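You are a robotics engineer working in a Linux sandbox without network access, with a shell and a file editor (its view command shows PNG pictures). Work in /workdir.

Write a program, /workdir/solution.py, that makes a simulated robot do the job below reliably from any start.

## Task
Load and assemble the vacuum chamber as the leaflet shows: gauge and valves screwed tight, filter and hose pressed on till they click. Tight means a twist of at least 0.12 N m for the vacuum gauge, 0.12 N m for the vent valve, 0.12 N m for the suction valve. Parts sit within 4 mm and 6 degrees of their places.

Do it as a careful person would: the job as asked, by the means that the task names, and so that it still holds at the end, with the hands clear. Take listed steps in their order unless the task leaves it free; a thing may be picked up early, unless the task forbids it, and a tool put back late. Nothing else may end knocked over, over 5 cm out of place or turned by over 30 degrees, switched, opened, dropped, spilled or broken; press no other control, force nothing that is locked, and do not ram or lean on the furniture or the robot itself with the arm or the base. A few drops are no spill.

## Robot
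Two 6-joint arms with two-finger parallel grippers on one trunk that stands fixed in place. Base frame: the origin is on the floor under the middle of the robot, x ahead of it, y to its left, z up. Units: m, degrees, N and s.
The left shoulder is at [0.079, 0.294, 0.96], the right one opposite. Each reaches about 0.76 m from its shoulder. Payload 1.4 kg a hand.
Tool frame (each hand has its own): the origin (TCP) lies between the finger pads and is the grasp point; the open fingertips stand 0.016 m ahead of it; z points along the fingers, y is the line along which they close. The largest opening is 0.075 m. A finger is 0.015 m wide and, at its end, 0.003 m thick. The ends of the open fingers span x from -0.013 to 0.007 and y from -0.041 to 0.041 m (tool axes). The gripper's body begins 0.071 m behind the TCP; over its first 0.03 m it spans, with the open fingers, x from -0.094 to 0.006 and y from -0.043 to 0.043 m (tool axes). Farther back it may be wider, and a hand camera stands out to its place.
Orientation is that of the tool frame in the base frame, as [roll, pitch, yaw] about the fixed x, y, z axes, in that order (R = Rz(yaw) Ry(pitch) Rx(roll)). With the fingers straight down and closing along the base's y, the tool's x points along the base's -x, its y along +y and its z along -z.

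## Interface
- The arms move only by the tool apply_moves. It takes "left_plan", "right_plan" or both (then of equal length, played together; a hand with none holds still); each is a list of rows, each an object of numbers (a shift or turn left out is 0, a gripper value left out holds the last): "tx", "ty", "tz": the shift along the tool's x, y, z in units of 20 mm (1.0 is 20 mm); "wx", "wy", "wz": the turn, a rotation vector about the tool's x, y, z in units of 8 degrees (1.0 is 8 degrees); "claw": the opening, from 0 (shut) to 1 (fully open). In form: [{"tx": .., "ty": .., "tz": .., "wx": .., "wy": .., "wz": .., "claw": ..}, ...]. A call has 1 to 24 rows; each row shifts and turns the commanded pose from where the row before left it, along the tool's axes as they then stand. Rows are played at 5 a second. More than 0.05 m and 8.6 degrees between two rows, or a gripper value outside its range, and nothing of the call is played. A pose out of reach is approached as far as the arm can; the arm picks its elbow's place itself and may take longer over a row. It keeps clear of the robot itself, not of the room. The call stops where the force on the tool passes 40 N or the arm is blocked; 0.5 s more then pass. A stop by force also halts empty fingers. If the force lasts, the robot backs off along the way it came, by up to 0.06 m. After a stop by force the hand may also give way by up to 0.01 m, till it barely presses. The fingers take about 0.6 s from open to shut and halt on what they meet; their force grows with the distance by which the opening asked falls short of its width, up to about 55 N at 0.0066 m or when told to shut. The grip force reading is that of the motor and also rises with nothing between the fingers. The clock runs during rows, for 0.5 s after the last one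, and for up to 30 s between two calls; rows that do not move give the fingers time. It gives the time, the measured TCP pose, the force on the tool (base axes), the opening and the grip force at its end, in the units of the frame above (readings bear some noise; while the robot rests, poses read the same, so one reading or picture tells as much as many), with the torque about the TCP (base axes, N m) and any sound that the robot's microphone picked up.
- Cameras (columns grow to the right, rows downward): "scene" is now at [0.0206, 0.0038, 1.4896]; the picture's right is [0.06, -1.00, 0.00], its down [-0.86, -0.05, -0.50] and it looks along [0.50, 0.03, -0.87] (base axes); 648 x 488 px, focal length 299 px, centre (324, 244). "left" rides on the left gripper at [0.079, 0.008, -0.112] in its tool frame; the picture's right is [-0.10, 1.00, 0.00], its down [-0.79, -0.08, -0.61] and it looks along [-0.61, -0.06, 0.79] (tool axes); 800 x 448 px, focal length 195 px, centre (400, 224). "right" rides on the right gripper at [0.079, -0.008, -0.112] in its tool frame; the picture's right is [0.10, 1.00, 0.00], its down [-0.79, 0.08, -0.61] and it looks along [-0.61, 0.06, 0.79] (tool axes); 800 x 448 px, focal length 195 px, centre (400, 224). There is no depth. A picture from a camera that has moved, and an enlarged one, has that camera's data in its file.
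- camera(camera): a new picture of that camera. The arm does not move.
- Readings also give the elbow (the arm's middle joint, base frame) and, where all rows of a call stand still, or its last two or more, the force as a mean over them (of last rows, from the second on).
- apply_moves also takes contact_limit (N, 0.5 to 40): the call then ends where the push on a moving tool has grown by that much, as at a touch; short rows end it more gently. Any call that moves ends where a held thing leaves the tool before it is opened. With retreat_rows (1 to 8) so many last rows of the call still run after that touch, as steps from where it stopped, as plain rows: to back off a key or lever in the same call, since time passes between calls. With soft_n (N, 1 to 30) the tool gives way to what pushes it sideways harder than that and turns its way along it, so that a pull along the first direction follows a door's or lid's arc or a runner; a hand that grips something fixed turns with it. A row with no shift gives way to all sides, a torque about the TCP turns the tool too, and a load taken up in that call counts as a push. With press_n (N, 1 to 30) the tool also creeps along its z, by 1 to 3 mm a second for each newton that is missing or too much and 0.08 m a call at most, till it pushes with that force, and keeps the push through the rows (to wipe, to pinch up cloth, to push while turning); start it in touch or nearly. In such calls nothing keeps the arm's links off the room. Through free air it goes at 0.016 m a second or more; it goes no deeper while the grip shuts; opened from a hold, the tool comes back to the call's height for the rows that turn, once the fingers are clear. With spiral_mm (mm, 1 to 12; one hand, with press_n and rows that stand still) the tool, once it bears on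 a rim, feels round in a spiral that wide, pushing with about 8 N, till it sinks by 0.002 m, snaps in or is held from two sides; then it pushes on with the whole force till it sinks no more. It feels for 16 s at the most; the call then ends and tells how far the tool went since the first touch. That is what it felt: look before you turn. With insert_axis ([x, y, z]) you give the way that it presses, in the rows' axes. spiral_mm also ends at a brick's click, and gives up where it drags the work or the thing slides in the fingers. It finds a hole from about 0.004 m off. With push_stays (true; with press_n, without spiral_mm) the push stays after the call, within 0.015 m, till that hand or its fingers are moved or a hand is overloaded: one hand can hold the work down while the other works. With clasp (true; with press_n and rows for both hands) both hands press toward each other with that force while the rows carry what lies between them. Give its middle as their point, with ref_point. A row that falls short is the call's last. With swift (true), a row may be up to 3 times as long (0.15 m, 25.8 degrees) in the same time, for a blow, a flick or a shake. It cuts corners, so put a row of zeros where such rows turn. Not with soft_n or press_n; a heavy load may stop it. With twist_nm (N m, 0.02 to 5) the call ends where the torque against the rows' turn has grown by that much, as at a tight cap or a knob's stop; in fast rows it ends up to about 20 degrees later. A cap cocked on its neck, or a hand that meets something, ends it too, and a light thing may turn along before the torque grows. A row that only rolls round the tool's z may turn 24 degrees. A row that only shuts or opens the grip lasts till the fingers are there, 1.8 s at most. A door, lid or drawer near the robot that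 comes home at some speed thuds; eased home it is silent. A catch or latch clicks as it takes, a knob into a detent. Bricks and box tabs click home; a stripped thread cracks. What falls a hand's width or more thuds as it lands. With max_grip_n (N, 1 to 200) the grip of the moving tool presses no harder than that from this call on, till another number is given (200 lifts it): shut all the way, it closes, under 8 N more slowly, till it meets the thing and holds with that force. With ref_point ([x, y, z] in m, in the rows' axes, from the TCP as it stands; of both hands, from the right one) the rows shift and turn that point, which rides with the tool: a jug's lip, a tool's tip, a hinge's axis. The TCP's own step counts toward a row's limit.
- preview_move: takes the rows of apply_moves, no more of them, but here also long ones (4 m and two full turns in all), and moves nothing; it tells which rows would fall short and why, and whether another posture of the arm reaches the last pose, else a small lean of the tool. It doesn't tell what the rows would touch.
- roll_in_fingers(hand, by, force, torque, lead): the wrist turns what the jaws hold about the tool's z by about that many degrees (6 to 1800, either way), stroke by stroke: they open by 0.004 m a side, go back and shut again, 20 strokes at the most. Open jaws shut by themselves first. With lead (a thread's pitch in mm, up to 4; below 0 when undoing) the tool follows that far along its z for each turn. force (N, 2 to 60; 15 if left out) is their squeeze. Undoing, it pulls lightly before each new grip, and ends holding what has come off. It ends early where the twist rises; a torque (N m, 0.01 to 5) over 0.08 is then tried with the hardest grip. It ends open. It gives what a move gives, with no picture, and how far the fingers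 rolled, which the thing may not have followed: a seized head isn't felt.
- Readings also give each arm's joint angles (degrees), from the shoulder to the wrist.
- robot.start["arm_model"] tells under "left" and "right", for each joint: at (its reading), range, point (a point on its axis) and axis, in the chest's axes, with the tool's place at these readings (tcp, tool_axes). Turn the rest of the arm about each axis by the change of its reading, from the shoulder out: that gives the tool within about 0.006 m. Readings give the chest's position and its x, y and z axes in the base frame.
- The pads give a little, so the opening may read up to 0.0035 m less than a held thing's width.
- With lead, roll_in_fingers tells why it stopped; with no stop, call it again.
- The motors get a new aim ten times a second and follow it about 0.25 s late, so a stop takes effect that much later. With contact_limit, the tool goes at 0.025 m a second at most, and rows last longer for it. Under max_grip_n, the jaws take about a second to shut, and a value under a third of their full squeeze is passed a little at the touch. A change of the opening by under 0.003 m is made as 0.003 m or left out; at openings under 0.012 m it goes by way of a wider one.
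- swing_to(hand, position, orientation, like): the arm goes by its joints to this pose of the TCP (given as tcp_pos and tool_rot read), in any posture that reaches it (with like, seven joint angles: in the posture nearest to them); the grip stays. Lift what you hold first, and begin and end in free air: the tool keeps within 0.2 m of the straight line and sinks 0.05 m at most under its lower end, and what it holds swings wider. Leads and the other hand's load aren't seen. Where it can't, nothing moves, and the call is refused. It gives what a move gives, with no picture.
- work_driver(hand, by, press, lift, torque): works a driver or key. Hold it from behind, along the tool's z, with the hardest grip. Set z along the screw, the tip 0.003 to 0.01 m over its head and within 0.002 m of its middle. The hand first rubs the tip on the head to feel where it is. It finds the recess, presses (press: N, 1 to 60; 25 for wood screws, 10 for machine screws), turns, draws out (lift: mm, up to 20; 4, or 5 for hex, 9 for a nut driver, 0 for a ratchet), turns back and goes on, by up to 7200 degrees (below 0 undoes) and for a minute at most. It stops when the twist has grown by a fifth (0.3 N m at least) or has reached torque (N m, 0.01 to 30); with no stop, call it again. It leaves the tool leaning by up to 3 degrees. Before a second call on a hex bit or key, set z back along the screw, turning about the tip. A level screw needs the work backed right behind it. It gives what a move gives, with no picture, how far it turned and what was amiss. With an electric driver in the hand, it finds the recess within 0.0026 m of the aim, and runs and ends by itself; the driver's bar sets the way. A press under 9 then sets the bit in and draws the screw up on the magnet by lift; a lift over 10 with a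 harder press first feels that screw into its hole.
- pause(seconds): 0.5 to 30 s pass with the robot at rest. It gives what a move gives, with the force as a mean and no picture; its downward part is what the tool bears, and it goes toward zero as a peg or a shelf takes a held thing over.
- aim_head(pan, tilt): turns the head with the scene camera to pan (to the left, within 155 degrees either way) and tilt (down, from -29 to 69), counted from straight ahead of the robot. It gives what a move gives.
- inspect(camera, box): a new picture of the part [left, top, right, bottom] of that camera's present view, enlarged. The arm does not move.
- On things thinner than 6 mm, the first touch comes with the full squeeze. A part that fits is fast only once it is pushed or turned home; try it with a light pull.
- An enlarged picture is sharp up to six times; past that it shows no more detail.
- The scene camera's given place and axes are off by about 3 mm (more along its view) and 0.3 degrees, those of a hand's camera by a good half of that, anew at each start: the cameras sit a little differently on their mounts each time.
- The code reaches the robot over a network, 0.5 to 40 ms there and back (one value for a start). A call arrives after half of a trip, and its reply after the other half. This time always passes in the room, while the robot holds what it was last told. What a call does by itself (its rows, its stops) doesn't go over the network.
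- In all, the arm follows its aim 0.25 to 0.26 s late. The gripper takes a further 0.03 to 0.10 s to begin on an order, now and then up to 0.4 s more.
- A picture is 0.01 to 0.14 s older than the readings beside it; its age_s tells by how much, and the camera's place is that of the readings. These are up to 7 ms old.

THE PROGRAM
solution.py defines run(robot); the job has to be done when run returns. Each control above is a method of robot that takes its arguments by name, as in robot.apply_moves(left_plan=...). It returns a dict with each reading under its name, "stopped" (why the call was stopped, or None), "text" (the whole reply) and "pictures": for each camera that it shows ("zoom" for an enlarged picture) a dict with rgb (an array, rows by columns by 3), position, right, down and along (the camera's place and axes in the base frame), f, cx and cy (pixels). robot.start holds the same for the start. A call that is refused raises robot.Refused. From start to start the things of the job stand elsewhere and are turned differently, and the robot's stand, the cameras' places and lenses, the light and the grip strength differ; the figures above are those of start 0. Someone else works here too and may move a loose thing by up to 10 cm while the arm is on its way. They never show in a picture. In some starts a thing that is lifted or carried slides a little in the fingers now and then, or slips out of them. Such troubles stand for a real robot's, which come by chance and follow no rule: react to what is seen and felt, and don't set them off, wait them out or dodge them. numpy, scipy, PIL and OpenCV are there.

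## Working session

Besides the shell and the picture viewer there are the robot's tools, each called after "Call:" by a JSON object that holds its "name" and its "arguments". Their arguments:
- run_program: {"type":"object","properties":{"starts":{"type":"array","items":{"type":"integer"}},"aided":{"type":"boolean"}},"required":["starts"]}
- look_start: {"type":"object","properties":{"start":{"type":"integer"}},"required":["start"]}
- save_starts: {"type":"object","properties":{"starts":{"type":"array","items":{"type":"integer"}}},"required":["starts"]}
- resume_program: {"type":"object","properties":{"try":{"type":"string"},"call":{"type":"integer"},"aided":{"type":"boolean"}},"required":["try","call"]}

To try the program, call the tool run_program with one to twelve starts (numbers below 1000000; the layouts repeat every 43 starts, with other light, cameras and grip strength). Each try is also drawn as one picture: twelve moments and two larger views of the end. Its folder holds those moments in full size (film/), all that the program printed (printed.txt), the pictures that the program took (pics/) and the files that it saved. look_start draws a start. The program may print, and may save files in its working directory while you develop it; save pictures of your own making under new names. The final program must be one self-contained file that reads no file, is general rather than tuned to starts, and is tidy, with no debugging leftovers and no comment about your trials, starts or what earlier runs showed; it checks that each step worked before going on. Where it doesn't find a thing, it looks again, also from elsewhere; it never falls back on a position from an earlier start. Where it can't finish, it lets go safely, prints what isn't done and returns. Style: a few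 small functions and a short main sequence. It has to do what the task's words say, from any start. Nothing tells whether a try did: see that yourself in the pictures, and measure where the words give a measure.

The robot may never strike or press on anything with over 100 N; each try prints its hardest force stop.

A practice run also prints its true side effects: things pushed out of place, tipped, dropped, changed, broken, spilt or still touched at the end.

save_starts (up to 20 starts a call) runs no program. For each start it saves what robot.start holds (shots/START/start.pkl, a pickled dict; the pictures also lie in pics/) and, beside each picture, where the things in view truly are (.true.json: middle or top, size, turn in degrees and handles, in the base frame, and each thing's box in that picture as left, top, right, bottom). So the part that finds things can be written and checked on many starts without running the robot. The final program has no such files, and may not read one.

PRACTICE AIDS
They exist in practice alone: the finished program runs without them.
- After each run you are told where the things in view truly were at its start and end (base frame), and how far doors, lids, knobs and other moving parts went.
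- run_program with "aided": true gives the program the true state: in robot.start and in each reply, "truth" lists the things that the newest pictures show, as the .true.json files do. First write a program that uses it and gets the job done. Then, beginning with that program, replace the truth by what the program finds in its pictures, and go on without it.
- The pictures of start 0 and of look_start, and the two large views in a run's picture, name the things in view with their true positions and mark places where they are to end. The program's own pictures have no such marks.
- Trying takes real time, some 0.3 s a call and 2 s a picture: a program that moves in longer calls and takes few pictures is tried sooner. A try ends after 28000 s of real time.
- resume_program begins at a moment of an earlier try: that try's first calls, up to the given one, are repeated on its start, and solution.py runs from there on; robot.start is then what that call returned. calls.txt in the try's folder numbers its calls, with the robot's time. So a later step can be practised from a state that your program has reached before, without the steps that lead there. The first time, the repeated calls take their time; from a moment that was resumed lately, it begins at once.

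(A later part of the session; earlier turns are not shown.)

```bash
cd /workdir && cat src/g_plan.py src/e_parts.py
```

```text
# ---------------------------------------------------------------- the workplace, and ways through it

HOVER = 0.04
PARKED = np.array([65, 0, 100, 65, 90, 0.0])


class Bench:
    """The robot, and what it knows of its workplace."""

    def __init__(self, robot):
        self.robot, self.hose, self.spots, self.area, self.misses = robot, Cloud([]), [], None, []
        self.arms = [Arm(robot, hand) for hand in SIDE]
        self.parts = {part.name: part for part in kit()}
        self.table = Body(frame(p=TABLE * UP), [box('grey', (150, 1000), (-900, 900), (-100, 0))])
        self.trunk = Body(np.eye(4), [box('grey', (-300, 171), (-425, 425), (850, 900)), box('black', (-100, 50), (-60, 60), (900, 1500))])

    def known(self, *without):
        return [part for part in self.parts.values() if part.T is not None and part not in without]

    def obstacles(self, *without):
        return [body for body in (self.trunk, self.table, self.hose, *self.known()) if body not in without]

    def blockers(self, *without):
        return [*self.known(*without), *(body for arm in self.arms for body in arm.bodies())]

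    def chamber(self):
        """The pot and what has been put in and on it."""
        return [part for part in self.known() if part.base or part.name == 'pot']

    def shift_chamber(self, shift):
        for part in self.chamber():
            part.T = shifted(part.T, shift)


def clearance(points, radii, obstacles, least=0.04):
    """The least gap between these balls and the obstacles, if it is under least."""
    radii = np.broadcast_to(radii, len(points))
    for body in obstacles:
        away = points - body.middle
        near = np.einsum('ij,ij->i', away, away) < (body.radius + least + radii) ** 2
        if near.any():
            least = min(least, (body.distance(points[near]) - radii[near]).min())
    return least


def arm_balls(arm, q, T, opening):
    """Balls that stand for the forearm, the wrist and the hand; the fingertips may come nearer to things than the rest."""
    joints, points = chain(arm.hand, q)[1], gripper(round(opening * 1000))[1]
    links = np.vstack([np.linspace(joints[2], joints[3], 7), np.linspace(joints[3], joints[4], 3)])
    radii = np.interp(points[:, 2], [-0.1, -0.04, 0.01], [0.008, 0.003, -0.002])
    return np.vstack([links, carry(T, points)]), np.r_[np.full(len(links), LINK_RADIUS), radii]


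def strain(arm, T, height=0.03):
    """How near the arm comes to its limits at the pose T and that high over it; infinite if it can't get there."""
    if T[2, 2] > -0.3 or T[2, 0] < -0.8 or abs(T[2, 1]) > 0.3 or joint_room(q := arm.posture(T)) < 3:
        return np.inf
    over = arm.posture(shifted(T, height * UP))
    room = min(joint_room(q), joint_room(over))
    return np.inf if room < 3 or q[2] < 31 else max(0, 1 - room / 15) + max(0, 0.7 - over[2] / 60) + (angle(T[:3, 2], -UP) / 70) ** 2 + 2 * abs(T[2, 1])


def crowding(arm, T, opening, obstacles, room=-90):
    """How near the arm comes to things at the pose T; infinite if it would touch them, or a joint has less room. A hand with a load is judged mildly."""
    q = arm.posture(T)
    free = 0 if joint_room(q) < room else clearance(*arm_balls(arm, q, T, opening), obstacles, 0.008)
    return np.inf if free < (0.0005 if arm.load else 0.0025) else 1 - free / 0.008


class Grasp:
    """A way to hold a part: the tool's pose in the part's frame, and how wide the fingers come and go."""

    def __init__(self, arm, part, pose, width, opening, cost):
        self.arm, self.part, self.pose, self.width, self.opening, self.cost = arm, part, pose, width, opening, cost


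def pinches(part):
    """Poses of the tool in the part's frame, each with the width that it pinches and a cost. Dear are those across its ends, and those that show the coupler end on."""
    level = bearing(part.T[2, :3]) if abs(part.axis[2]) < 0.98 else 0
    for spin in range(0, 360, 15):
        around = spun(np.eye(4), level + spin)
        for pitch, (k, (out, height, width)) in product(LEVEL if part.level else ANY_PITCH, enumerate(part.holds)):
            end_on = part.spare is not None and -55 < pitch < -15
            yield around @ tool_down([0, out / 1000, height / 1000], 0, pitch), width, 0.2 * k + 0.6 * end_on
        for roll in () if part.level else (90, -90):
            yield spun(around @ tool_down(part.pivot[2] * UP, 0, 90), roll), 2000 * part.pivot[2], 0.5


def grasps(bench, part):
    """The ways to take a part as it lies, the best first; those that a hand is close to already are preferred."""
    found, obstacles = [], bench.obstacles(part)
    lowest = part.hull[:, 2].min()
    resting = shifted(part.T, UP * (TABLE - lowest if lowest < TABLE + 0.005 else 0))
    for (deep, width, worse), arm in product(pinches(part), bench.arms):
        T = resting @ deep
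        effort = worse + strain(arm, T) + 0.5 * (not hovers(arm, T)) + missed_before(bench, T) if T[2, 2] < -0.55 else np.inf
        for back, extra in product((0, 4, 7, 9, 10.5, 12), (24, 13, 7)) if effort < np.inf else ():
            pose, opening = deep @ at(0, 0, -back), min(width + extra, 75) / 1000
            if carry(resting @ pose, FINGERTIP)[:, 2].min() < TABLE + 0.0007 or part.pinched(pose, width):
                continue
            cost = effort + back / 10 + 8 / extra + crowding(arm, resting @ pose, opening, obstacles)
            if cost < np.inf and clearance(*arm_balls(arm, arm.posture(T), part.T @ pose, opening), [part]) > 0.002:
                found.append(Grasp(arm, part, pose, width / 1000, opening, cost))
                break
    return sorted(found, key=lambda grasp: grasp.cost)


def snatches(bench, part, point):
    """Rough grasps that get this point, on the part or on its hose, between the fingertips; the best first."""
    found, obstacles = [], bench.obstacles(part, bench.hose)
    for yaw, pitch, roll, arm in product(range(0, 360, 10), range(-40, 51, 10), (0, 11, -11), bench.arms):
        T = tool_down(point, yaw, pitch) @ frame(turn([1, 0, 0], roll))
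        T = shifted(T, T[:3, 2] * (TABLE + 0.001 + abs(roll) / 4000 - carry(T, FINGERTIP)[:, 2].min()) / T[2, 2])
        if (cost := strain(arm, T) + abs(pitch) / 60) < np.inf and crowding(arm, T, 0.032, obstacles) < np.inf:
            opening = next((o for o in (0.032, 0.042, 0.054, 0.068) if crowding(arm, T, o, [part, bench.hose]) < 0.5), None)
            if opening and (cost := cost + 40 * opening + crowding(arm, T, opening, obstacles) + missed_before(bench, T)) < np.inf:
                found.append(Grasp(arm, part, inv(part.T) @ T, opening - 0.009, opening, cost))
    return sorted(found, key=lambda grasp: grasp.cost)[:40]


def missed_before(bench, T):
    return 2 * sum(length(T[:3, 3] - miss[:3, 3]) < 0.02 and abs(T[:3, 1] @ miss[:3, 1]) > 0.9 for miss in bench.misses)


def hovers(arm, T):
    """Whether the tool is over the pose T."""
    return gap(arm.tool, T)[1] < 16 and length(flat(arm.tool[:3, 3] - T[:3, 3])) < 0.035


def best_move(bench, options, goals):
    """The grasp and the goal (one of these poses of the part, each with a cost) that go best together, or None."""
    best, least, goals = None, np.inf, sorted(goals, key=lambda pair: pair[1])
    ups = np.reshape([goal[2, :3] for goal, _ in goals], (-1, 3))
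    for grasp in options:
        obstacles, leans = bench.obstacles(grasp.part), ups @ grasp.pose[:3, :3]
        for k in np.flatnonzero((np.abs(leans[:, 1]) < 0.2) & (leans[:, 2] < -0.3)):
            goal, cost = goals[k][0], grasp.cost + goals[k][1]
            if cost < least and (cost := cost + strain(grasp.arm, goal @ grasp.pose, grasp.part.hover[0])) < least:
                cost += crowding(grasp.arm, goal @ grasp.pose, grasp.width + 0.009, obstacles)
                if cost < least and grasp.part.swivel and goal[2, 3] > TABLE + 0.08:
                    cost += min(1.5, crowding(grasp.arm, yawed(goal, grasp.part.swivel) @ grasp.pose, grasp.width, obstacles, 3) / 2)
                best, least = ((grasp, goal), cost) if cost < least else (best, least)
    return best


def free_spots(bench, part, near):
    """Spots on the bench with room for the part, each with a cost that grows with its distance from a point. The hose stays on its side of the pot."""
    spots, divide = [], bench.parts['pot'].p[1]
    side = np.sign((bench.hose.points[:, 1] - divide).sum()) * (part.spare is not None)
    for spot in [flat(part.p) + TABLE * UP] * part.level + list(bench.spots):
        room = clearance(carry(frame(p=spot), part.skin), 0, bench.obstacles(part, bench.table), 0.06)
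        if room > (0.006 if part.level else 0.03) and side * (spot[1] - divide) > -0.03 and all(length(spot - other) > 0.05 for other, _ in spots):
            spots.append((spot, 30 * (0.06 - room) + 3 * length(spot - near)))
    return spots


def stopovers(bench, part, goals):
    """Poses on the bench, each with a cost, from which a part is easier to bring to one of the goals."""
    obstacles, (_, height, width), poses = bench.obstacles(part), part.holds[0], []

    def effort(arm, point, yaw, pitch):
        T = tool_down(point, yaw, pitch)
        return min(20, (cost := strain(arm, T)) + (cost < np.inf and crowding(arm, T, (width + 15) / 1000, obstacles)))

    last = {(arm, pitch): min(effort(arm, goals[0][0][:3, 3] + height / 1000 * UP, yaw, pitch) for yaw in range(0, 360, 15))
            for arm in bench.arms for pitch in (25, -50)}
    for spot, cost in free_spots(bench, part, goals[0][0][:3, 3]):
        standing = min(last[arm, 25] + effort(arm, spot + height / 1000 * UP, bearing(spot - shoulder(arm.hand)), 25) for arm in bench.arms)
        for spin in range(0, 360, 15):
            T = frame(turn(UP, spin), spot)
            poses.append((T, cost + standing + (min(gap(T, goal)[1] for goal, _ in goals) / 40 if len(goals) < 3 else 0)))
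        for yaw in () if part.level else range(0, 360, 20):
            lying = min(last[arm, -50] + effort(arm, spot + 0.016 * UP, yaw, 40) + abs(wrap(yaw - bearing(spot - shoulder(arm.hand)))) / 90 for arm in bench.arms)
            for tilt, spin in product(range(part.rests[0], 107, 12), (75, 90, 105, 255, 270, 285) if part.spare else range(0, 360, 15)):
                poses.append((lying_at(part, spot, turn(UP, yaw + 180) @ turn([0, 1, 0], tilt) @ turn(UP, spin)), cost + lying + tilt / 10))
    return poses


def lying_at(part, spot, R):
    return frame(R, flat(spot - R @ part.pivot) + (TABLE + 0.002 - (part.corners @ R[2]).min()) * UP)


def by_stopover(bench, part, options, goals):
    """The best move to a stopover; if possible to one from which a goal is reached in one more."""
    def without(T):
        """The poses unlike T; those that only stand or lie like it are made dearer."""
        return [(other, cost + 0.4 * (abs(other[2, 2] - T[2, 2]) < 0.5)) for other, cost in poses
                if length(other[:3, 3] - T[:3, 3]) > 0.04 or other[:3, 2] @ T[:3, 2] < 0.7 or (part.level and other[:3, 0] @ T[:3, 0] < 0.9)]

    poses, first, here = stopovers(bench, part, goals), None, part.T
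    poses = without(here)
    for _ in range(7):
        if (move := best_move(bench, options[:60], poses)) is None:
            break
        first, T = first or move, move[1]
        settled = T[:3, :3] if T[2, 2] > 0.9 else turn(np.cross(UP, T[:3, 2]), part.rests[0] - angle(T[:3, 2], UP)) @ T[:3, :3]
        part.T = lying_at(part, carry(T, part.pivot), settled)
        onward, part.T = best_move(bench, [grasp for grasp in grasps(bench, part) if grasp.cost < 3.3], goals), here
        if onward:
            return move
        poses = without(T)
    return first


def best_stroke(bench, part, axis):
    """The arm that takes a fitting farthest clockwise round this point in one go, its tool's first pose, and the turn."""
    obstacles, (_, height, width), best = bench.obstacles(part), part.holds[0], (0, None, [])
    for arm, pitch in product(bench.arms, range(0, 56, 5)):
        front, run = bearing(axis - shoulder(arm.hand)), []
        for yaw in range(130, -131, -5):
            T = tool_down(axis + height / 1000 * UP, front + yaw, pitch)
            free = joint_room(q := arm.posture(T)) > 5 and q[2] > 38 and crowding(arm, T, (width + 20) / 1000, obstacles) < 0.3
            run = run + [T] if free else []
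            worth = min(5 * len(run), 185) - 1.5 * pitch + 90
            if len(run) > 6 and worth > best[0]:
                best = worth, arm, run
    if not best[1]:
        raise Trouble(f'no arm can turn the {part.name}')
    _, arm, run = best
    return arm, run[max(0, len(run) - 37) // 2], min(180, 5 * len(run) - 5)


def lifted(arm, T, height, lean):
    """A posture with the tool at that height, drawn in and leaning out (by no more than lean) as far as that needs."""
    outward = unit(flat(T[:3, 3] - shoulder(arm.hand)))
    for k in range(25):
        R = turn(np.cross(outward, UP), min(2.5 * k, lean)) @ T[:3, :3]
        q = arm.posture(frame(R, flat(T[:3, 3]) + height * UP - outward * k * (0.006 if lean < 90 else 0.002)))
        if joint_room(q) > 1.5:
            return q


def route(arm, stations, lean):
    """Postures, a row apart, on the way through these; a load leans by no more than so many degrees."""
    path = []
    for a, b in zip(stations, stations[1:]):
        distance, degrees = gap(arm.pose(a), arm.pose(b))
        n = int(max(distance / 0.036, degrees / 7.5, np.abs(b - a).max() / 7.5)) + 1
        path += list(np.linspace(a, b, n + 1)[1:])
    for k, T in enumerate(map(arm.pose, path[:-1]) if lean < 90 else ()):
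        if (over := angle(axis := (T @ arm.held)[:3, 2], UP) - lean) > 0:
            path[k] = arm.posture(frame(turn(np.cross(axis, UP), over) @ T[:3, :3], T[:3, 3]))
    return path if min(map(joint_room, path)) > min(0.5, joint_room(stations[0]) - 1) else None


def way_free(arm, q, opening, obstacles):
    T = arm.pose(q)
    points, radii = arm_balls(arm, q, T, opening)
    if arm.load:
        points, radii = np.vstack([points, carry(T @ arm.held, arm.load.skin)]), np.r_[radii, np.zeros(len(arm.load.skin))]
    return clearance(points, radii, obstacles)


def travel(bench, arm, goal, opening=None):
    """Takes the tool to the goal, over whatever stands in the way."""
    start, end = arm.posture(arm.tool), arm.posture(goal)
    if start is None or joint_room(end) < 0.5:
        raise Trouble(f'a pose is out of the {arm.hand} arm\'s reach')
    obstacles, wide = bench.obstacles(arm.load), max(arm.width, opening or 0)
    ends = [(arm.pose(q)[:3, 3], way_free(arm, q, wide, obstacles)) for q in (start, end)]
    best, shortfall = None, np.inf
    leans, top = (5, 15, 28) if arm.load and arm.load.level else [90], max(p[2] for p, _ in ends)
    for lean, ahead, rise in product(leans, (0, 0.29), (None, 0, 0.03, 0.06, 0.09, 0.12, 0.16, 0.2)):
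        over = [lifted(arm, shifted(T, [max(0, ahead - T[0, 3]), 0, 0]), top + rise, lean) for T in (arm.tool, goal) if rise is not None]
        path = None if any(q is None for q in over) else route(arm, [start, *over, end], lean)
        if path:
            needs = [min(0.03, *(free + 0.25 * length(arm.pose(q)[:3, 3] - p) - 0.004 for p, free in ends)) for q in path]
            lack = max(need - way_free(arm, q, wide, obstacles) for q, need in zip(path, needs))
            best, shortfall = (path, lack) if lack < shortfall else (best, shortfall)
        if shortfall <= 0:
            break
    if shortfall > 0.02:
        raise Trouble(f'the {arm.hand} arm finds no free way')
    arm.lag = np.zeros(6)
    stopped = arm.play([chain(arm.hand, q)[0] for q in best + best[-1:] * 2], opening)
    if stopped:
        raise Trouble(f'the {arm.hand} arm was stopped: {stopped}')


def park(bench, *arms):
    for arm in arms or bench.arms:
        goal = arm.pose(PARKED * [SIDE[arm.hand], 1, 1, 1, 1, 1])
        if gap(arm.tool, goal)[0] > 0.03:
            travel(bench, arm, goal)
# ---------------------------------------------------------------- the parts (measures in millimetres, z up from the foot)

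TABLE = 0.74
PORTS = {'black': (0, 56, 3.6), 'blue': (-48.5, -28, 5.3), 'red': (48.5, -28, 4.3)}
STUDS = {'gauge': 'black', 'suction valve': 'blue', 'coupler': 'blue', 'vent valve': 'red', 'filter': 'red'}
SIDEWAYS = frame(turn([0, 1, 0], 90))
LEVEL = range(-30, 41, 10)
ANY_PITCH = range(-180, 180, 10)
PROPPED = (25, 45, 135, 155)


class Part(Body):
    """A thing on the bench.

    marks: patches to find it by, each (colour, height, inner radius, outer radius, how far from its middle)
    holds: where to pinch it, each (distance from the axis, height, width)
    rests: the tilts at which it may lie; spins: the turns about its axis that can be told apart
    hover: the heights over its place to which it is brought, and at which it is lined up
    spare: a piece that the fingers must keep off; base: the part that it has been mounted on
    swivel: the turn to the left that helps it down onto its place
    score: how well it fitted the picture in which it was last seen (0 to 1); sharp: how much of its outline was last seen in the hand
    """

    def __init__(self, name, solids, marks, holds=(), squeeze=45, rests=(0,), spins=(0,), hover=(30, 8), spare=None, swivel=30):
        super().__init__(None, solids)
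        self.name, self.marks, self.holds, self.squeeze, self.hover = name, marks, holds, squeeze, np.array(hover) / 1000
        self.rests, self.spins, self.spare, self.base, self.origin = rests, spins, spare, None, None
        self.score, self.sharp, self.turned, self.clicked = 0, 0, 0, False
        self.level, self.colours = rests == (0,), sorted({solid.colour for solid in solids} - {'grey'})
        self.swivel = 0 if self.level else swivel
        self.skin = np.vstack([solid.skin(0.015) for solid in solids])

    def pinched(self, pose, width):
        """Whether fingers at this pose in the part's frame would shut on the piece that has to be spared."""
        return self.spare is not None and self.spare.distance(carry(pose, gripper(round(width))[1])).min() < 0.002

    def absorb(self, fitting):
        """Makes a fitting that is fast on this part a piece of it."""
        self.shape(self.solids + [solid.moved(inv(self.T) @ fitting.T) for solid in fitting.solids])
        fitting.T, fitting.base = None, self


def valve(name, colour, nipple):
    solids = [hexagon('brass', 0, 10.6, 20), Round(colour, (10.6, 15.5), 10.3), hexagon('brass', 15.5, 41.9, 21.15, 30, 0.95), Round('grey', (41.9, 51.6), nipple),
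              Round('grey', (51.6, 54), (nipple, nipple - 1.35)), box(colour, (11.6, 14.2), (-4.2, 4.2), (17.5, 37.2))]
    return Part(name, solids, [('brass', 12, 0, 11, 12)], [(0, z, 24) for z in (30, 22, 37, 8)], rests=(91, 0, 65, 115), spins=range(0, 360, 15))


def cup(name):
    solids = [Round('grey', (1.4, 6), 18.8), Round('grey', (6, 57), (18.3, 22), (17, 20.9)), Round('grey', (57, 57.8), 23.25, 20.9),
              Round('white', (57.8, 58), 23.25, 20.9), Round('purple', (40.3, 40.4), 19.7)]
    return Part(name, solids, [('purple', 40, 0, 17, 12)], [(0, 50, 43), (0, 56, 45), (0, 61, 46), (0, 65, 46)], squeeze=10, hover=(95, 18))


def kit():
    pot = [Round('grey', (5.5, 6), 80), Round('grey', (6, 83.8), 80, 76.9), Round('grey', (83.8, 85), (80, 78.5), 76.9)]
    carrier = [Round('green', (1.5, 3.8), 75.1), Round('green', (3.8, 65.8), 7.7), Round('green', (65.8, 68), (7.7, 6))]
    carrier += [Round('green', (3.8, 13), 22, 20.2, at(x, 0)) for x in (-42.1, 42.1)]
    gasket = [Round('red', (0, 10.5), 86.6, 82), Round('red', (10.5, 14), 86.6, 73.9), Round('red', (14, 15), 86.6, (73.9, 74.7))]
    lid = [Round('grey', (6, 17), (85.8, 85.3)), Round('black', (17, 39.5), 12), Round('black', (39.5, 41), (12, 10.8))]
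    for colour, (x, y, stud) in PORTS.items():
        lid += [Round(colour, (17, 20.7), 14.8, place=at(x, y)), Round('brass', (20.7, 27.8), stud, place=at(x, y))]
    gauge = [hexagon('brass', 0, 10.6, 20), hexagon('brass', 10.6, 19.2, 16.3), Round('brass', (19.2, 30.6), 6.8), Round('black', (30.6, 46.6), 24),
             Round('black', (46.6, 48.1), (24, 22.25)), Round('white', (48.1, 48.4), 22.25)]
    air_filter = [Round('black', (0, 12.8), 8.8, bore=3.8), Round('tan', (12.8, 29.5), 8.75), Round('tan', (29.5, 33.9), (8.75, 6.1))]
    barb = at(0, 0, 21.5) @ SIDEWAYS
    coupler = [Round('grey', (0, 13.2), 11, bore=4.8), Round('blue', (13.2, 29.5), 11), Round('blue', (29.5, 32.7), (11, 9)),
               Round('brass', (10, 17), 3.8, place=barb), Round('blue', (17, 26), 3.9, place=barb)]
    holder = [box('wood', (-135, 135), (-30, 30), (0, 15))]
    pump = [Round('blue', (-74, 18), 44, place=at(0, 0, 58) @ SIDEWAYS), box('grey', (18, 70), (-38, 38), (10, 100)),
            box('black', (-62, 74), (-45, 45), (0, 10)), box('black', (-55, 50), (-7, 7), (122, 137))]
    leaflet = [box('white', (-210, 210), (0, 4), (0, 297)).moved(frame(turn([1, 0, 0], -27)))]
    return [Part('carrier', carrier, [('green', 4, 0, 70, 15)], [(0, 57, 15.4)], squeeze=55, spins=range(0, 180, 6), hover=(105, 87)),
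            Part('gasket', gasket, [('red', 12, 73, 88, 12)], [(80, 19.5, 13)], squeeze=25, hover=(50, 16)),
            Part('pump', pump, [('blue', 70, 0, 38, 60)], spins=range(0, 360, 10)),
            Part('leaflet', leaflet, [('white', 80, 0, 80, 200)], spins=range(-130, -49, 4)), cup('first cup'), cup('second cup'),
            Part('lid', lid, [('blue', 20, 6, 15, 70), ('red', 20, 6, 15, 70)], [(0, 29, 25)], squeeze=55, spins=range(0, 360, 6), hover=(45, 12)),
            Part('pot', pot, [('edge', 85, 76, 82, 0)], [(78.5, 85, 3)], spins=(-90,)),
            Part('holder', holder, [('wood', 15, 0, 28, 130)], spins=range(0, 180, 3)),
            Part('gauge', gauge, [('white', 48, 0, 20, 14), ('brass', 15, 0, 9, 26), ('black', 20, 0, 20, 20)], [(0, 38, 48)],
                 rests=(68, 0, 180, 153), spins=range(0, 60, 15)),
            valve('suction valve', 'blue', 4.7), valve('vent valve', 'red', 3.65),
            Part('filter', air_filter, [('tan', 9, 0, 9, 10), ('black', 9, 0, 7, 16)], [(0, z, 17.6) for z in (20, 15, 25, 7)], rests=(92, 0, 65, 115),
                 hover=(37, 20)),
            Part('coupler', coupler, [('blue', 12, 0, 10, 12)], [(0, z, 22) for z in (22, 10, 6.5, 4)], rests=(90, 0), spins=range(0, 360, 15),
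                 hover=(37, 20), spare=Round('blue', (10, 45), 4.5, place=barb), swivel=10)]
```

```bash
cd /workdir && cat src/h_find.py src/k_main.py
```

```text
# ---------------------------------------------------------------- finding the parts

CELL = 0.002
CLEAR = 0.42
PERCHES = {'pot': [], 'carrier': [6], 'first cup': [10], 'second cup': [10], 'gasket': [74.5], 'lid': [83], 'filter': [100, 150], 'coupler': [100, 150]}


def likeness(picture, pixels, colours):
    """For each of these colours, how much each of a grid of pixels looks like it (0 to 1)."""
    seen, maps = picture.inside(pixels, 1), picture.sample(pixels) - picture.cast
    grey = seen & (np.abs(maps[..., 1:]) < 0.12).all(-1)
    maps[..., 0] = np.clip(maps[..., 0] - np.median(maps[grey, 0] if grey.any() else maps[..., 0]), -0.65, 0.75)

    def like(colour):
        if colour == 'edge':
            return np.tanh(8 * np.hypot(*np.gradient(maps[..., 0])))
        mean, width = np.float32(COLOURS[colour])
        return np.exp(-0.5 * (((maps - mean) / width) ** 2).sum(-1))
    return {colour: like(colour) * seen for colour in colours}


def square(middle, pitch, half):
    return middle + pitch * np.stack(np.meshgrid(*[np.arange(-half, half + 1)] * 2), -1)


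def plan_view(picture, z, colour):
    """The points of a grid over the bench at that height, and how much each looks like this colour."""
    points = np.stack(np.meshgrid(np.arange(0.12, 0.86, CELL), np.arange(-0.64, 0.74, CELL), [z], indexing='ij'), -1)[:, :, 0]
    small = picture.reduced(picture.on_level(picture.size / 2, z), 1.6 / CELL)
    return points, likeness(small, small.project(points), [colour])[colour]


def unblocked(picture, points, blockers):
    """Which of these points are seen with none of the blockers on the line of sight."""
    rays = unit(points - picture.camera.p).reshape(-1, 3)
    return np.all([np.ones(len(rays), bool), *(body.hit(picture.camera.p, rays)[0] > 8 for body in blockers)], 0).reshape(points.shape[:-1])


def patches(picture, mark, floor, blockers):
    """Where the picture shows patches like this mark, the clearest first."""
    colour, height, inner, outer, _ = mark
    points, like = plan_view(picture, floor + height / 1000, colour)
    n = int((outer + 12) / 1000 / CELL)
    r = np.hypot(*np.mgrid[-n:n + 1, -n:n + 1]) * CELL * 1000
    within, around = (r >= inner) & (r <= outer), (r > outer + 3) & (r < outer + 12)
    response = cv2.filter2D(like, -1, within / within.sum() - 0.5 * around / around.sum(), borderType=cv2.BORDER_CONSTANT)
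    peaks = (response == ndimage.maximum_filter(response, min(n, 20) - 2)) & (response > 0.06)
    points = points[peaks][np.argsort(-response[peaks])]
    return points[unblocked(picture, points, blockers)]


def trace(picture, part, T, grid):
    """For each colour of the part, which pixels of the grid would show it."""
    colours = Body(T, part.solids).hit(picture.camera.p, picture.rays(grid.reshape(-1, 2)))[1].reshape(*grid.shape[:2], 3)
    return {c: np.float32((colours == COLOURS[c][0]).all(-1)) for c in part.colours}


def paint(picture, part, T, grid):
    """A quicker trace for parts without hollows."""
    labels, eye = np.full(grid.shape[:2], 99, np.uint8), carry(inv(T), picture.camera.p)
    for solid in part.solids if part.level else sorted(part.solids, key=lambda s: -length(s.corners.mean(0) - eye)):
        cells = (picture.project(carry(T, solid.corners)) - grid[0, 0]) / (grid[1, 1] - grid[0, 0])
        cv2.fillConvexPoly(labels, cv2.convexHull(np.int32(cells * 16)), list(COLOURS).index(solid.colour), shift=4)
    return {c: np.float32(labels == list(COLOURS).index(c)) for c in part.colours}


def in_view(picture, grid, point, blockers):
    """Which pixels of a grid show what is as far off as this point."""
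    eye, rays = picture.camera.p, picture.rays(grid.reshape(-1, 2))
    return np.all([picture.inside(grid).ravel(), *(body.hit(eye, rays)[0] > length(point - eye) for body in blockers)], 0).reshape(grid.shape[:2])


def match(picture, part, centre, turns, reach, blockers):
    """The pose within reach of centre, in one of these orientations, in which the part's colours match best."""
    cell = part.radius / 24
    picture = picture.reduced(centre, 2 / cell)
    middle, pitch, slack = picture.project(centre), cell * picture.scale(centre), int(reach / cell)
    grid, wider = square(middle, pitch, 30), square(middle, pitch, 30 + slack)
    shown = part.level or in_view(picture, wider[::2, ::2], centre, blockers).repeat(2, 0).repeat(2, 1)[:-1, :-1]
    like = {colour: np.where(shown, seen, np.float32(0.25)) for colour, seen in likeness(picture, wider, part.colours).items()}
    best, strict = (-np.inf, None), part.level and part.holds
    for R in turns:
        masks = (trace if len(turns) == 1 else paint)(picture, part, frame(R, centre - R @ part.pivot), grid)
        areas = [(cv2.matchTemplate(like[c], mask, cv2.TM_CCORR), mask.sum() + 1e-3) for c, mask in masks.items()]
        _, score, _, place = cv2.minMaxLoc(sum(n ** 0.3 * np.log(0.05 + np.abs(met) / n) if strict else met - 0.25 * n for met, n in areas))
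        if score > best[0]:
            best = score, frame(R, picture.on_level(middle + pitch * (np.array(place) - slack), centre[2]) - R @ part.pivot)
    return best[1]


def colour_share(picture, part, blockers):
    """How well the part's colours are seen where they should be (0 to 1); small patches count nearly as much as large ones."""
    picture = picture.reduced(part.middle, 60 / part.radius)
    grid = square(picture.project(part.middle), part.radius / 30 * picture.scale(part.middle), 36)
    like, shown = likeness(picture, grid, part.colours), in_view(picture, grid, part.middle, blockers)
    masks = {c: (mask > 0) & shown for c, mask in trace(picture, part, part.T, grid).items()}
    shares = [(np.log(0.05 + like[c][mask].mean()), mask.sum() ** 0.3) for c, mask in masks.items() if mask.sum() > 12]
    return float(np.exp(sum(s * w for s, w in shares) / sum(w for _, w in shares))) if shares else 0.7 * (not masks)


def resting_turns(part, tilts):
    """The orientations in which a part may lie, at these tilts."""
    if part.level:
        return [turn(UP, spin) for spin in part.spins]
    return [turn(UP, yaw) @ turn([0, 1, 0], tilt) @ turn(UP, spin)
            for tilt in tilts for yaw in (range(0, 360, 15) if tilt % 180 else [0]) for spin in part.spins[::6]]


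def spin_to_fit(picture, part, blockers=(), within=180):
    """Turns a part about its axis to where its edges agree best with the picture."""
    start, small = part.T, picture.reduced(part.middle, 60 / part.radius)

    def score(spin):
        part.T = spun(start, spin)
        outline = Outline(small, part, blockers)
        return (outline.agreement() - 0.3) * outline.weight.sum()
    spins = wrap(np.array(part.spins), len(part.spins) * part.spins.step)
    part.T = spun(start, max(spins[np.abs(spins) <= within], key=score))


def put_down(picture, part, floor, supports):
    """Slides a part along the line of sight to the lowest place over the floor where it is clear of the supports."""
    sight = part.middle - picture.camera.p
    part.T = shifted(part.T, sight / sight[2] * (floor - (part.p[2] if part.level else part.hull[:, 2].min())))
    while not part.level and clearance(carry(part.T, part.skin), 0, supports, 0) < -0.003:
        part.T = shifted(part.T, sight / sight[2] * 0.002)


def doubt_of(part, sideways=5, height=3):
    return spread(12 if not part.level else 0.5 if part.p[2] < TABLE + 0.04 else 6, 12 if len(part.spins) > 1 or not part.level else 0, sideways, height)


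def settle(picture, part, blockers, reach, within=180):
    """Fits a part that is no more than reach (mm) off to the picture; tells how well it fits (0 to 1)."""
    fit(picture, part, doubt_of(part, max(reach, 5)), blockers, (reach, reach / 2))
    if part.holds and len(part.spins) > 1 and within:
        spin_to_fit(picture, part, blockers, within)
    fit(picture, part, doubt_of(part, 3, 2), blockers, (2, 1, 0.5) if picture.scale(part.middle) > 3000 else (2, 1))
    return (agreement(picture, part, blockers) * colour_share(picture, part, blockers)) ** 0.5


def try_at(picture, part, point, reach, floor, blockers, tilts):
    """Seeks a part, however it is turned, near this point; tells how well it fits."""
    centre = flat(point) + (floor + part.pivot[2]) * UP if part.level else picture.on_level(picture.project(point), floor + 0.014)
    turns = resting_turns(part, tilts)
    part.T = match(picture, part, centre, turns, reach, blockers) if part.colours else frame(turns[0], centre - part.pivot)
    return settle(picture, part, blockers, max(3, 60 * part.radius)) if colour_share(picture, part, blockers) > 0.15 else 0.0


def overlap(picture, part, other):
    """Whether a sighting of a part is only the other part seen again."""
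    if part.level:
        sight = unit(part.middle - picture.camera.p)
        return length(np.cross(sight, other.middle - picture.camera.p)) < 0.5 * max(part.radius, other.radius)
    return unblocked(picture, carry(part.T, part.skin), [other]).mean() < 0.35


def locate(picture, parts, others, floor=TABLE):
    """Seeks parts that lie at this height, apart from the others; the clearest sightings count first."""
    found = []
    for part in parts:
        for mark in part.marks:
            for point in patches(picture, mark, floor, others)[:4 if part.level else 10]:
                found.append((try_at(picture, part, point, mark[4] / 1000, floor, others, part.rests), part, part.T))
        part.T, part.score = None, 0
    for score, part, T in sorted(found, key=lambda sighting: -sighting[0]):
        if part.T is None and score > 0.25:
            part.T, part.score = T, score
            if any(overlap(picture, part, other) for other in others + parts if other is not part and other.T is not None):
                part.T, part.score = None, 0


def scan(robot, name, camera=None):
    """A sharp picture of the bench, put together from enlarged pieces of a camera's view."""
    wide = Picture.of(robot.camera(camera=name)['pictures'][name])
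    wide.camera = camera or wide.camera
    size, rgb = wide.size // 4, cv2.resize(wide.rgb, None, fx=4, fy=4, interpolation=cv2.INTER_LINEAR)
    pixels = wide.project([(x, y, TABLE) for x in np.arange(0.18, 0.75, 0.04) for y in np.arange(-0.56, 0.66, 0.04)])
    for left, top in (np.unique(pixels[wide.inside(pixels)] // size, axis=0) * size).astype(int).tolist():
        right, bottom = (size + (left, top)).tolist()
        piece = robot.inspect(camera=name, box=[left, top, right, bottom])['pictures']['zoom']['rgb']
        window = rgb[4 * top:4 * bottom, 4 * left:4 * right]
        window[:] = cv2.convertScaleAbs(cv2.resize(piece, window.shape[1::-1]), alpha=np.median(window) / max(np.median(piece), 1))
    bottom = int(np.clip(pixels[:, 1].max() + 30, 30, wide.size[1]))
    return Picture(rgb[:4 * bottom], 4 * wide.f, 4 * wide.centre + 1.5, wide.camera)


def perches(part):
    """The heights in and on the chamber at which a part may have been left."""
    return [TABLE + height / 1000 for height in PERCHES.get(part.name, [100])]


def search(bench, picture, parts, heights=(TABLE,)):
    """Seeks these parts in a picture; each keeps its clearest sighting."""
    for floor, group in product(heights, [[part] for part in parts if part.level] + [[part for part in parts if not part.level]]):
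        supports = [part for part in [bench.parts['holder'], *bench.chamber() * (floor > TABLE)] if part.T is not None and part not in group]
        former = [(part.score, part.T) for part in group]
        locate(picture, group, bench.known(*supports, *group), floor)
        for part, (score, T) in zip(group, former):
            if part.score > max(score, CLEAR * (floor > TABLE)):
                put_down(picture, part, floor, supports)
            else:
                part.score, part.T = score, T


def off_its_seat(picture, lid):
    """Whether the lid, as it has just been seen, lies beside the gasket's middle; or, if it has not been seen there, on the bench."""
    if lid.score <= CLEAR:
        locate(picture, [lid], [])
        return lid.score > CLEAR
    fits, gasket = [], Body(None, lid.base.solids)
    for gasket.T in (lid.base.T, frame(p=lid.p - 0.0085 * UP)):
        fit(picture, gasket, spread(0.3, 0, 5, 1), [], (6, 3, 1.5))
        fits.append((agreement(picture, gasket), length(flat(gasket.p - lid.p))))
    return max(fits)[1] > 0.007


def follow_chamber(bench, picture):
    """Finds the chamber again, with all that is in and on it."""
    chamber, lid = bench.chamber(), bench.parts['lid']
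    guide = next(bench.parts[name] for name in ('lid', 'gasket', 'pot') if bench.parts[name] in chamber)
    before, score = guide.T, guide.score
    locate(picture, [guide], [], before[2, 3])
    if guide is lid and off_its_seat(picture, lid):
        lid.base = None
        return
    shift = flat(guide.p - before[:3, 3]) if guide.score > CLEAR else np.zeros(3)
    guide.T, guide.score = before, score
    bench.shift_chamber(shift * (length(shift) > 0.005))
    for part in [part for part in chamber if part.level and len(part.spins) > 1][-1:] if length(shift) > 0.015 else ():
        before = part.T
        spin_to_fit(picture, part, chamber, 60)
        for other in chamber:
            other.T = other.T if other is part else part.T @ inv(before) @ other.T


def find_hose(bench, picture):
    """Notes where the hose runs, apart from its end at the coupler."""
    points, like = plan_view(picture, TABLE + 0.008, 'blue')
    blue = like > 0.3
    points = points[ndimage.binary_opening(blue, np.ones((2, 2))) & ~ndimage.binary_dilation(ndimage.binary_opening(blue, np.ones((9, 9))), iterations=5)]
    points = points[unblocked(picture, points, [part for part in bench.known() if 'blue' in part.colours or part.name == 'leaflet'])]
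    for part in bench.known():
        if 'blue' in part.colours and not part.level:
            points = points[np.linalg.norm(points - part.middle, axis=1) > 0.04]
    bench.hose = Cloud(points)


def front_of(picture, pot):
    """The bearing of the pot's label, if that is toward the robot, else of the robot."""
    bearings = np.arange(110, 250, 0.5)
    wall = np.array([[pot.p + 0.08 * heading(b) + z * UP for b in bearings] for z in np.arange(0.03, 0.056, 0.002)])
    yellow = ((picture.sample(picture.project(wall)) - picture.cast)[..., 2] > 0.3).mean(0)
    label = np.convolve(np.minimum(yellow, 0.5) - 0.25, np.ones(101), 'same')
    return bearings[label.argmax()] if label.max() > 12 else 180


def find_room(bench, picture):
    """Notes bare spots on the bench, among the things."""
    points, like = plan_view(picture, TABLE, 'edge')
    bare = ndimage.maximum_filter(ndimage.uniform_filter(like, 4), 31) < 0.45
    places = [part.middle[:2] for part in bench.known() if part.score > CLEAR or part.level] + ([] if bench.area is None else list(bench.area.points))
    if len(places) < 4:
        raise Trouble('the parts are not seen')
    bench.area, spots = Delaunay(places), points[::18, ::18][bare[::18, ::18]]
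    bench.spots = spots[(bench.area.find_simplex(spots[:, None, :2] + ring_points(0.02, 0, 4)[:, :2]) >= 0).all(1)]


def survey(bench):
    """Finds everything anew with the head's camera."""
    with suppress(Trouble):
        park(bench)
    picture, pot = scan(bench.robot, 'scene'), bench.parts['pot']
    for part in bench.known(*bench.chamber()):
        part.T, part.score = None, 0
    if pot.T is not None:
        follow_chamber(bench, picture)
    search(bench, picture, [part for part in bench.parts.values() if part.T is None and part.base is None])
    for part in bench.parts.values():
        if part.holds and not part.base and part.score < CLEAR:
            search(bench, picture, [part], perches(part))
    if bench.chamber() == [pot]:
        pot.T = frame(turn(UP, front_of(picture, pot) + 90), pot.p)
    find_hose(bench, picture)
    find_room(bench, picture)
    return picture


def look_from(bench, arm, x, y):
    """A sharp picture of the bench from the camera of a hand, taken over this place."""
    park(bench, *(other for other in bench.arms if other is not arm))
    travel(bench, arm, tool_down([x, y * SIDE[arm.hand], TABLE + 0.23], 0, 20 + 150 * max(0, x - 0.45)))
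    return scan(bench.robot, arm.hand, Body(arm.tool @ arm.eye))


def look_for(bench, part):
    """Seeks a part that has not been seen clearly, from nearer and from other sides, on the bench and on the chamber."""
    for (x, y), arm in product(((0.58, 0.2), (0.42, 0.42), (0.36, 0.12)), bench.arms):
        if part.score > CLEAR or part.base:
            break
        with suppress(Trouble):
            search(bench, look_from(bench, arm, x, y), [part], [TABLE, *perches(part)])
    if part.T is None:
        raise Trouble(f'the {part.name} is nowhere to be seen')
    part.score = max(part.score, CLEAR + 0.01)


def wrist_guess(arm, picture, parts, blockers):
    """Offsets of the wrist's joints that bring the parts' outlines near to the picture's edges."""
    outlines = [Outline(picture, part, blockers) for part in parts]
    points, normals, contrast = [np.vstack(x)[::3] for x in zip(*((o.points(), o.normals(), unit(o.contrast)) for o in outlines))]
    coarse = picture.reduced(points.mean(0), picture.scale(points.mean(0)) / 3)

    def score(offsets):
        arm.set_errors(np.r_[0, 0, 0, offsets, np.zeros(9)])
        picture.camera.T = arm.tool @ arm.eye
        pixels = coarse.project(points)[None]
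        return np.tanh(3 * ((coarse.sample(pixels + 0.6 * normals) - coarse.sample(pixels - 0.6 * normals))[0] * contrast).sum(1)).sum()
    score(max(product(np.arange(-6, 6.1, 1.2), repeat=3), key=score))


def calibrate(bench, arm):
    """Learns the arm's errors from how its camera sees the large parts."""
    parts, sightings, side = [part for part in bench.known() if part.level and part.holds], [], -SIDE[arm.hand]

    def misfit(errors):
        arm.set_errors(errors * ERROR_SPREAD)
        misses = [errors]
        for q, read, points, seen in sightings:
            local = carry(inv(arm.corrected(q, read) @ arm.eye), points)
            misses.append(np.cross(local, unit(seen)).ravel() / 0.001 * (6 / len(points)) ** 0.5)
        return np.concatenate(misses)

    for x, y, yaw, pitch in ((0.42, 0.14, 25, 15), (0.42, 0.1, 95, 5), (0.45, 0.08, 35, 40), (0.42, 0.16, -50, 5)):
        travel(bench, arm, tool_down([x, -side * y, TABLE + 0.18], side * yaw, pitch))
        picture, hand = arm.look(), arm.bodies()[:1]
        if not sightings:
            wrist_guess(arm, picture, parts, [*hand, *parts])
        fit(picture, picture.camera, spread(1, 1, 5, 5), hand, (10, 5, 2.5), parts)
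        outlines = [o for o in (Outline(picture, part, [*hand, *parts]) for part in parts) if o.agreement() > 0.4]
        if len(outlines) > 1:
            points = np.vstack([o.points()[::8] for o in outlines])
            sightings.append((arm.q, arm.read, points, carry(inv(picture.camera.T), points)))
            misfit(least_squares(misfit, arm.errors / ERROR_SPREAD, diff_step=1e-3, x_scale=1.0).x)
    if len(sightings) < 2:
        raise Trouble(f'the {arm.hand} camera does not see the parts')
    park(bench, arm)
# ---------------------------------------------------------------- the job

SCREWED, PRESSED = ['gauge', 'suction valve', 'vent valve'], ['filter', 'coupler']
STAGES = [(load_carrier, ['carrier']), (load_cup, ['first cup', 'second cup']), (bring_forward, [*SCREWED, 'filter']), (fit_gasket, ['gasket']),
          (bring_forward, ['coupler']), (close_lid, ['lid']), (screw_on, SCREWED), (press_on, PRESSED)]
PATIENCE_S = 2400


def put_back(bench, arm):
    """Sets the part in the hand down on a free spot or where it came from; with no way there, on what is under it."""
    with suppress(Trouble):
        arm.rise(0.03)
        origin = [(arm.load.origin, 0)]
        move = best_move(bench, as_held(arm), stopovers(bench, arm.load, origin))
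        travel(bench, arm, arm.raised((move[1] if move else arm.load.origin) @ inv(arm.held), 0.035))
    if arm.load:
        drop = carry(arm.tool @ arm.held, arm.load.corners)[:, 2].min() - TABLE + 0.003
        depths = takewhile(lambda depth: joint_room(arm.posture(shifted(arm.tool, -depth * UP))) > 0, np.arange(0, drop + 0.004, 0.004))
        arm.line(shifted(arm.tool, -max(depths, default=0) * UP), 0.004, contact_limit=8)


def clear_hands(bench):
    """Puts down what a hand still holds, unless it is on its place, and takes the hands away."""
    for arm in bench.arms:
        with suppress(Exception):
            if arm.load and arm.width > 0.004 and not arm.load.clicked and not arm.load.base:
                put_back(bench, arm)
        with suppress(Exception):
            if arm.load or arm.tool[2, 3] < TABLE + 0.2:
                let_go(arm, 0.06)
    for arm in bench.arms:
        with suppress(Exception):
            park(bench, arm)


def attempt(bench, step, part):
    pot, lid = bench.parts['pot'], bench.parts['lid']
    look_for(bench, pot)
    if step in (screw_on, press_on) and not lid.base:
        attempt(bench, close_lid, lid)
    look_for(bench, part)
    try:
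        step(bench, part)
    except OutOfReach:
        if not part.level and not part.base:
            shift_aside(bench, part, free_spots(bench, part, part.middle))
        raise


def do_stage(bench, step, names):
    """Does a step for each of its parts; after a mishap it looks at everything anew, and the part goes to the end of the line."""
    line, optional = list(names), step is bring_forward
    for _ in range(len(names) + (3 if optional else 5 + 4 * len(names))):
        try:
            attempt(bench, step, bench.parts[line[0]])
        except Exception as trouble:
            print(trouble)
            if max(arm.reply['time_s'] for arm in bench.arms) > PATIENCE_S:
                break
            line.append(line[0])
            clear_hands(bench)
            survey(bench)
        if not (line := line[1:]):
            return
    if not optional:
        raise Trouble('too many mishaps')
    clear_hands(bench)


def run(robot):
    bench = Bench(robot)
    try:
        robot.aim_head(pan=0, tilt=60)
        survey(bench)
        for arm in bench.arms:
            calibrate(bench, arm)
        for step, names in STAGES:
            if 'gauge' in names:
                survey(bench)
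            do_stage(bench, step, names)
    except Exception as trouble:
        undone = [name for name, part in bench.parts.items() if part.holds and name != 'pot' and not (part.base and (part.level or part.T is None))]
        print(f'{trouble}; not done: {", ".join(undone) or "squaring the lid"}')
    clear_hands(bench)
```

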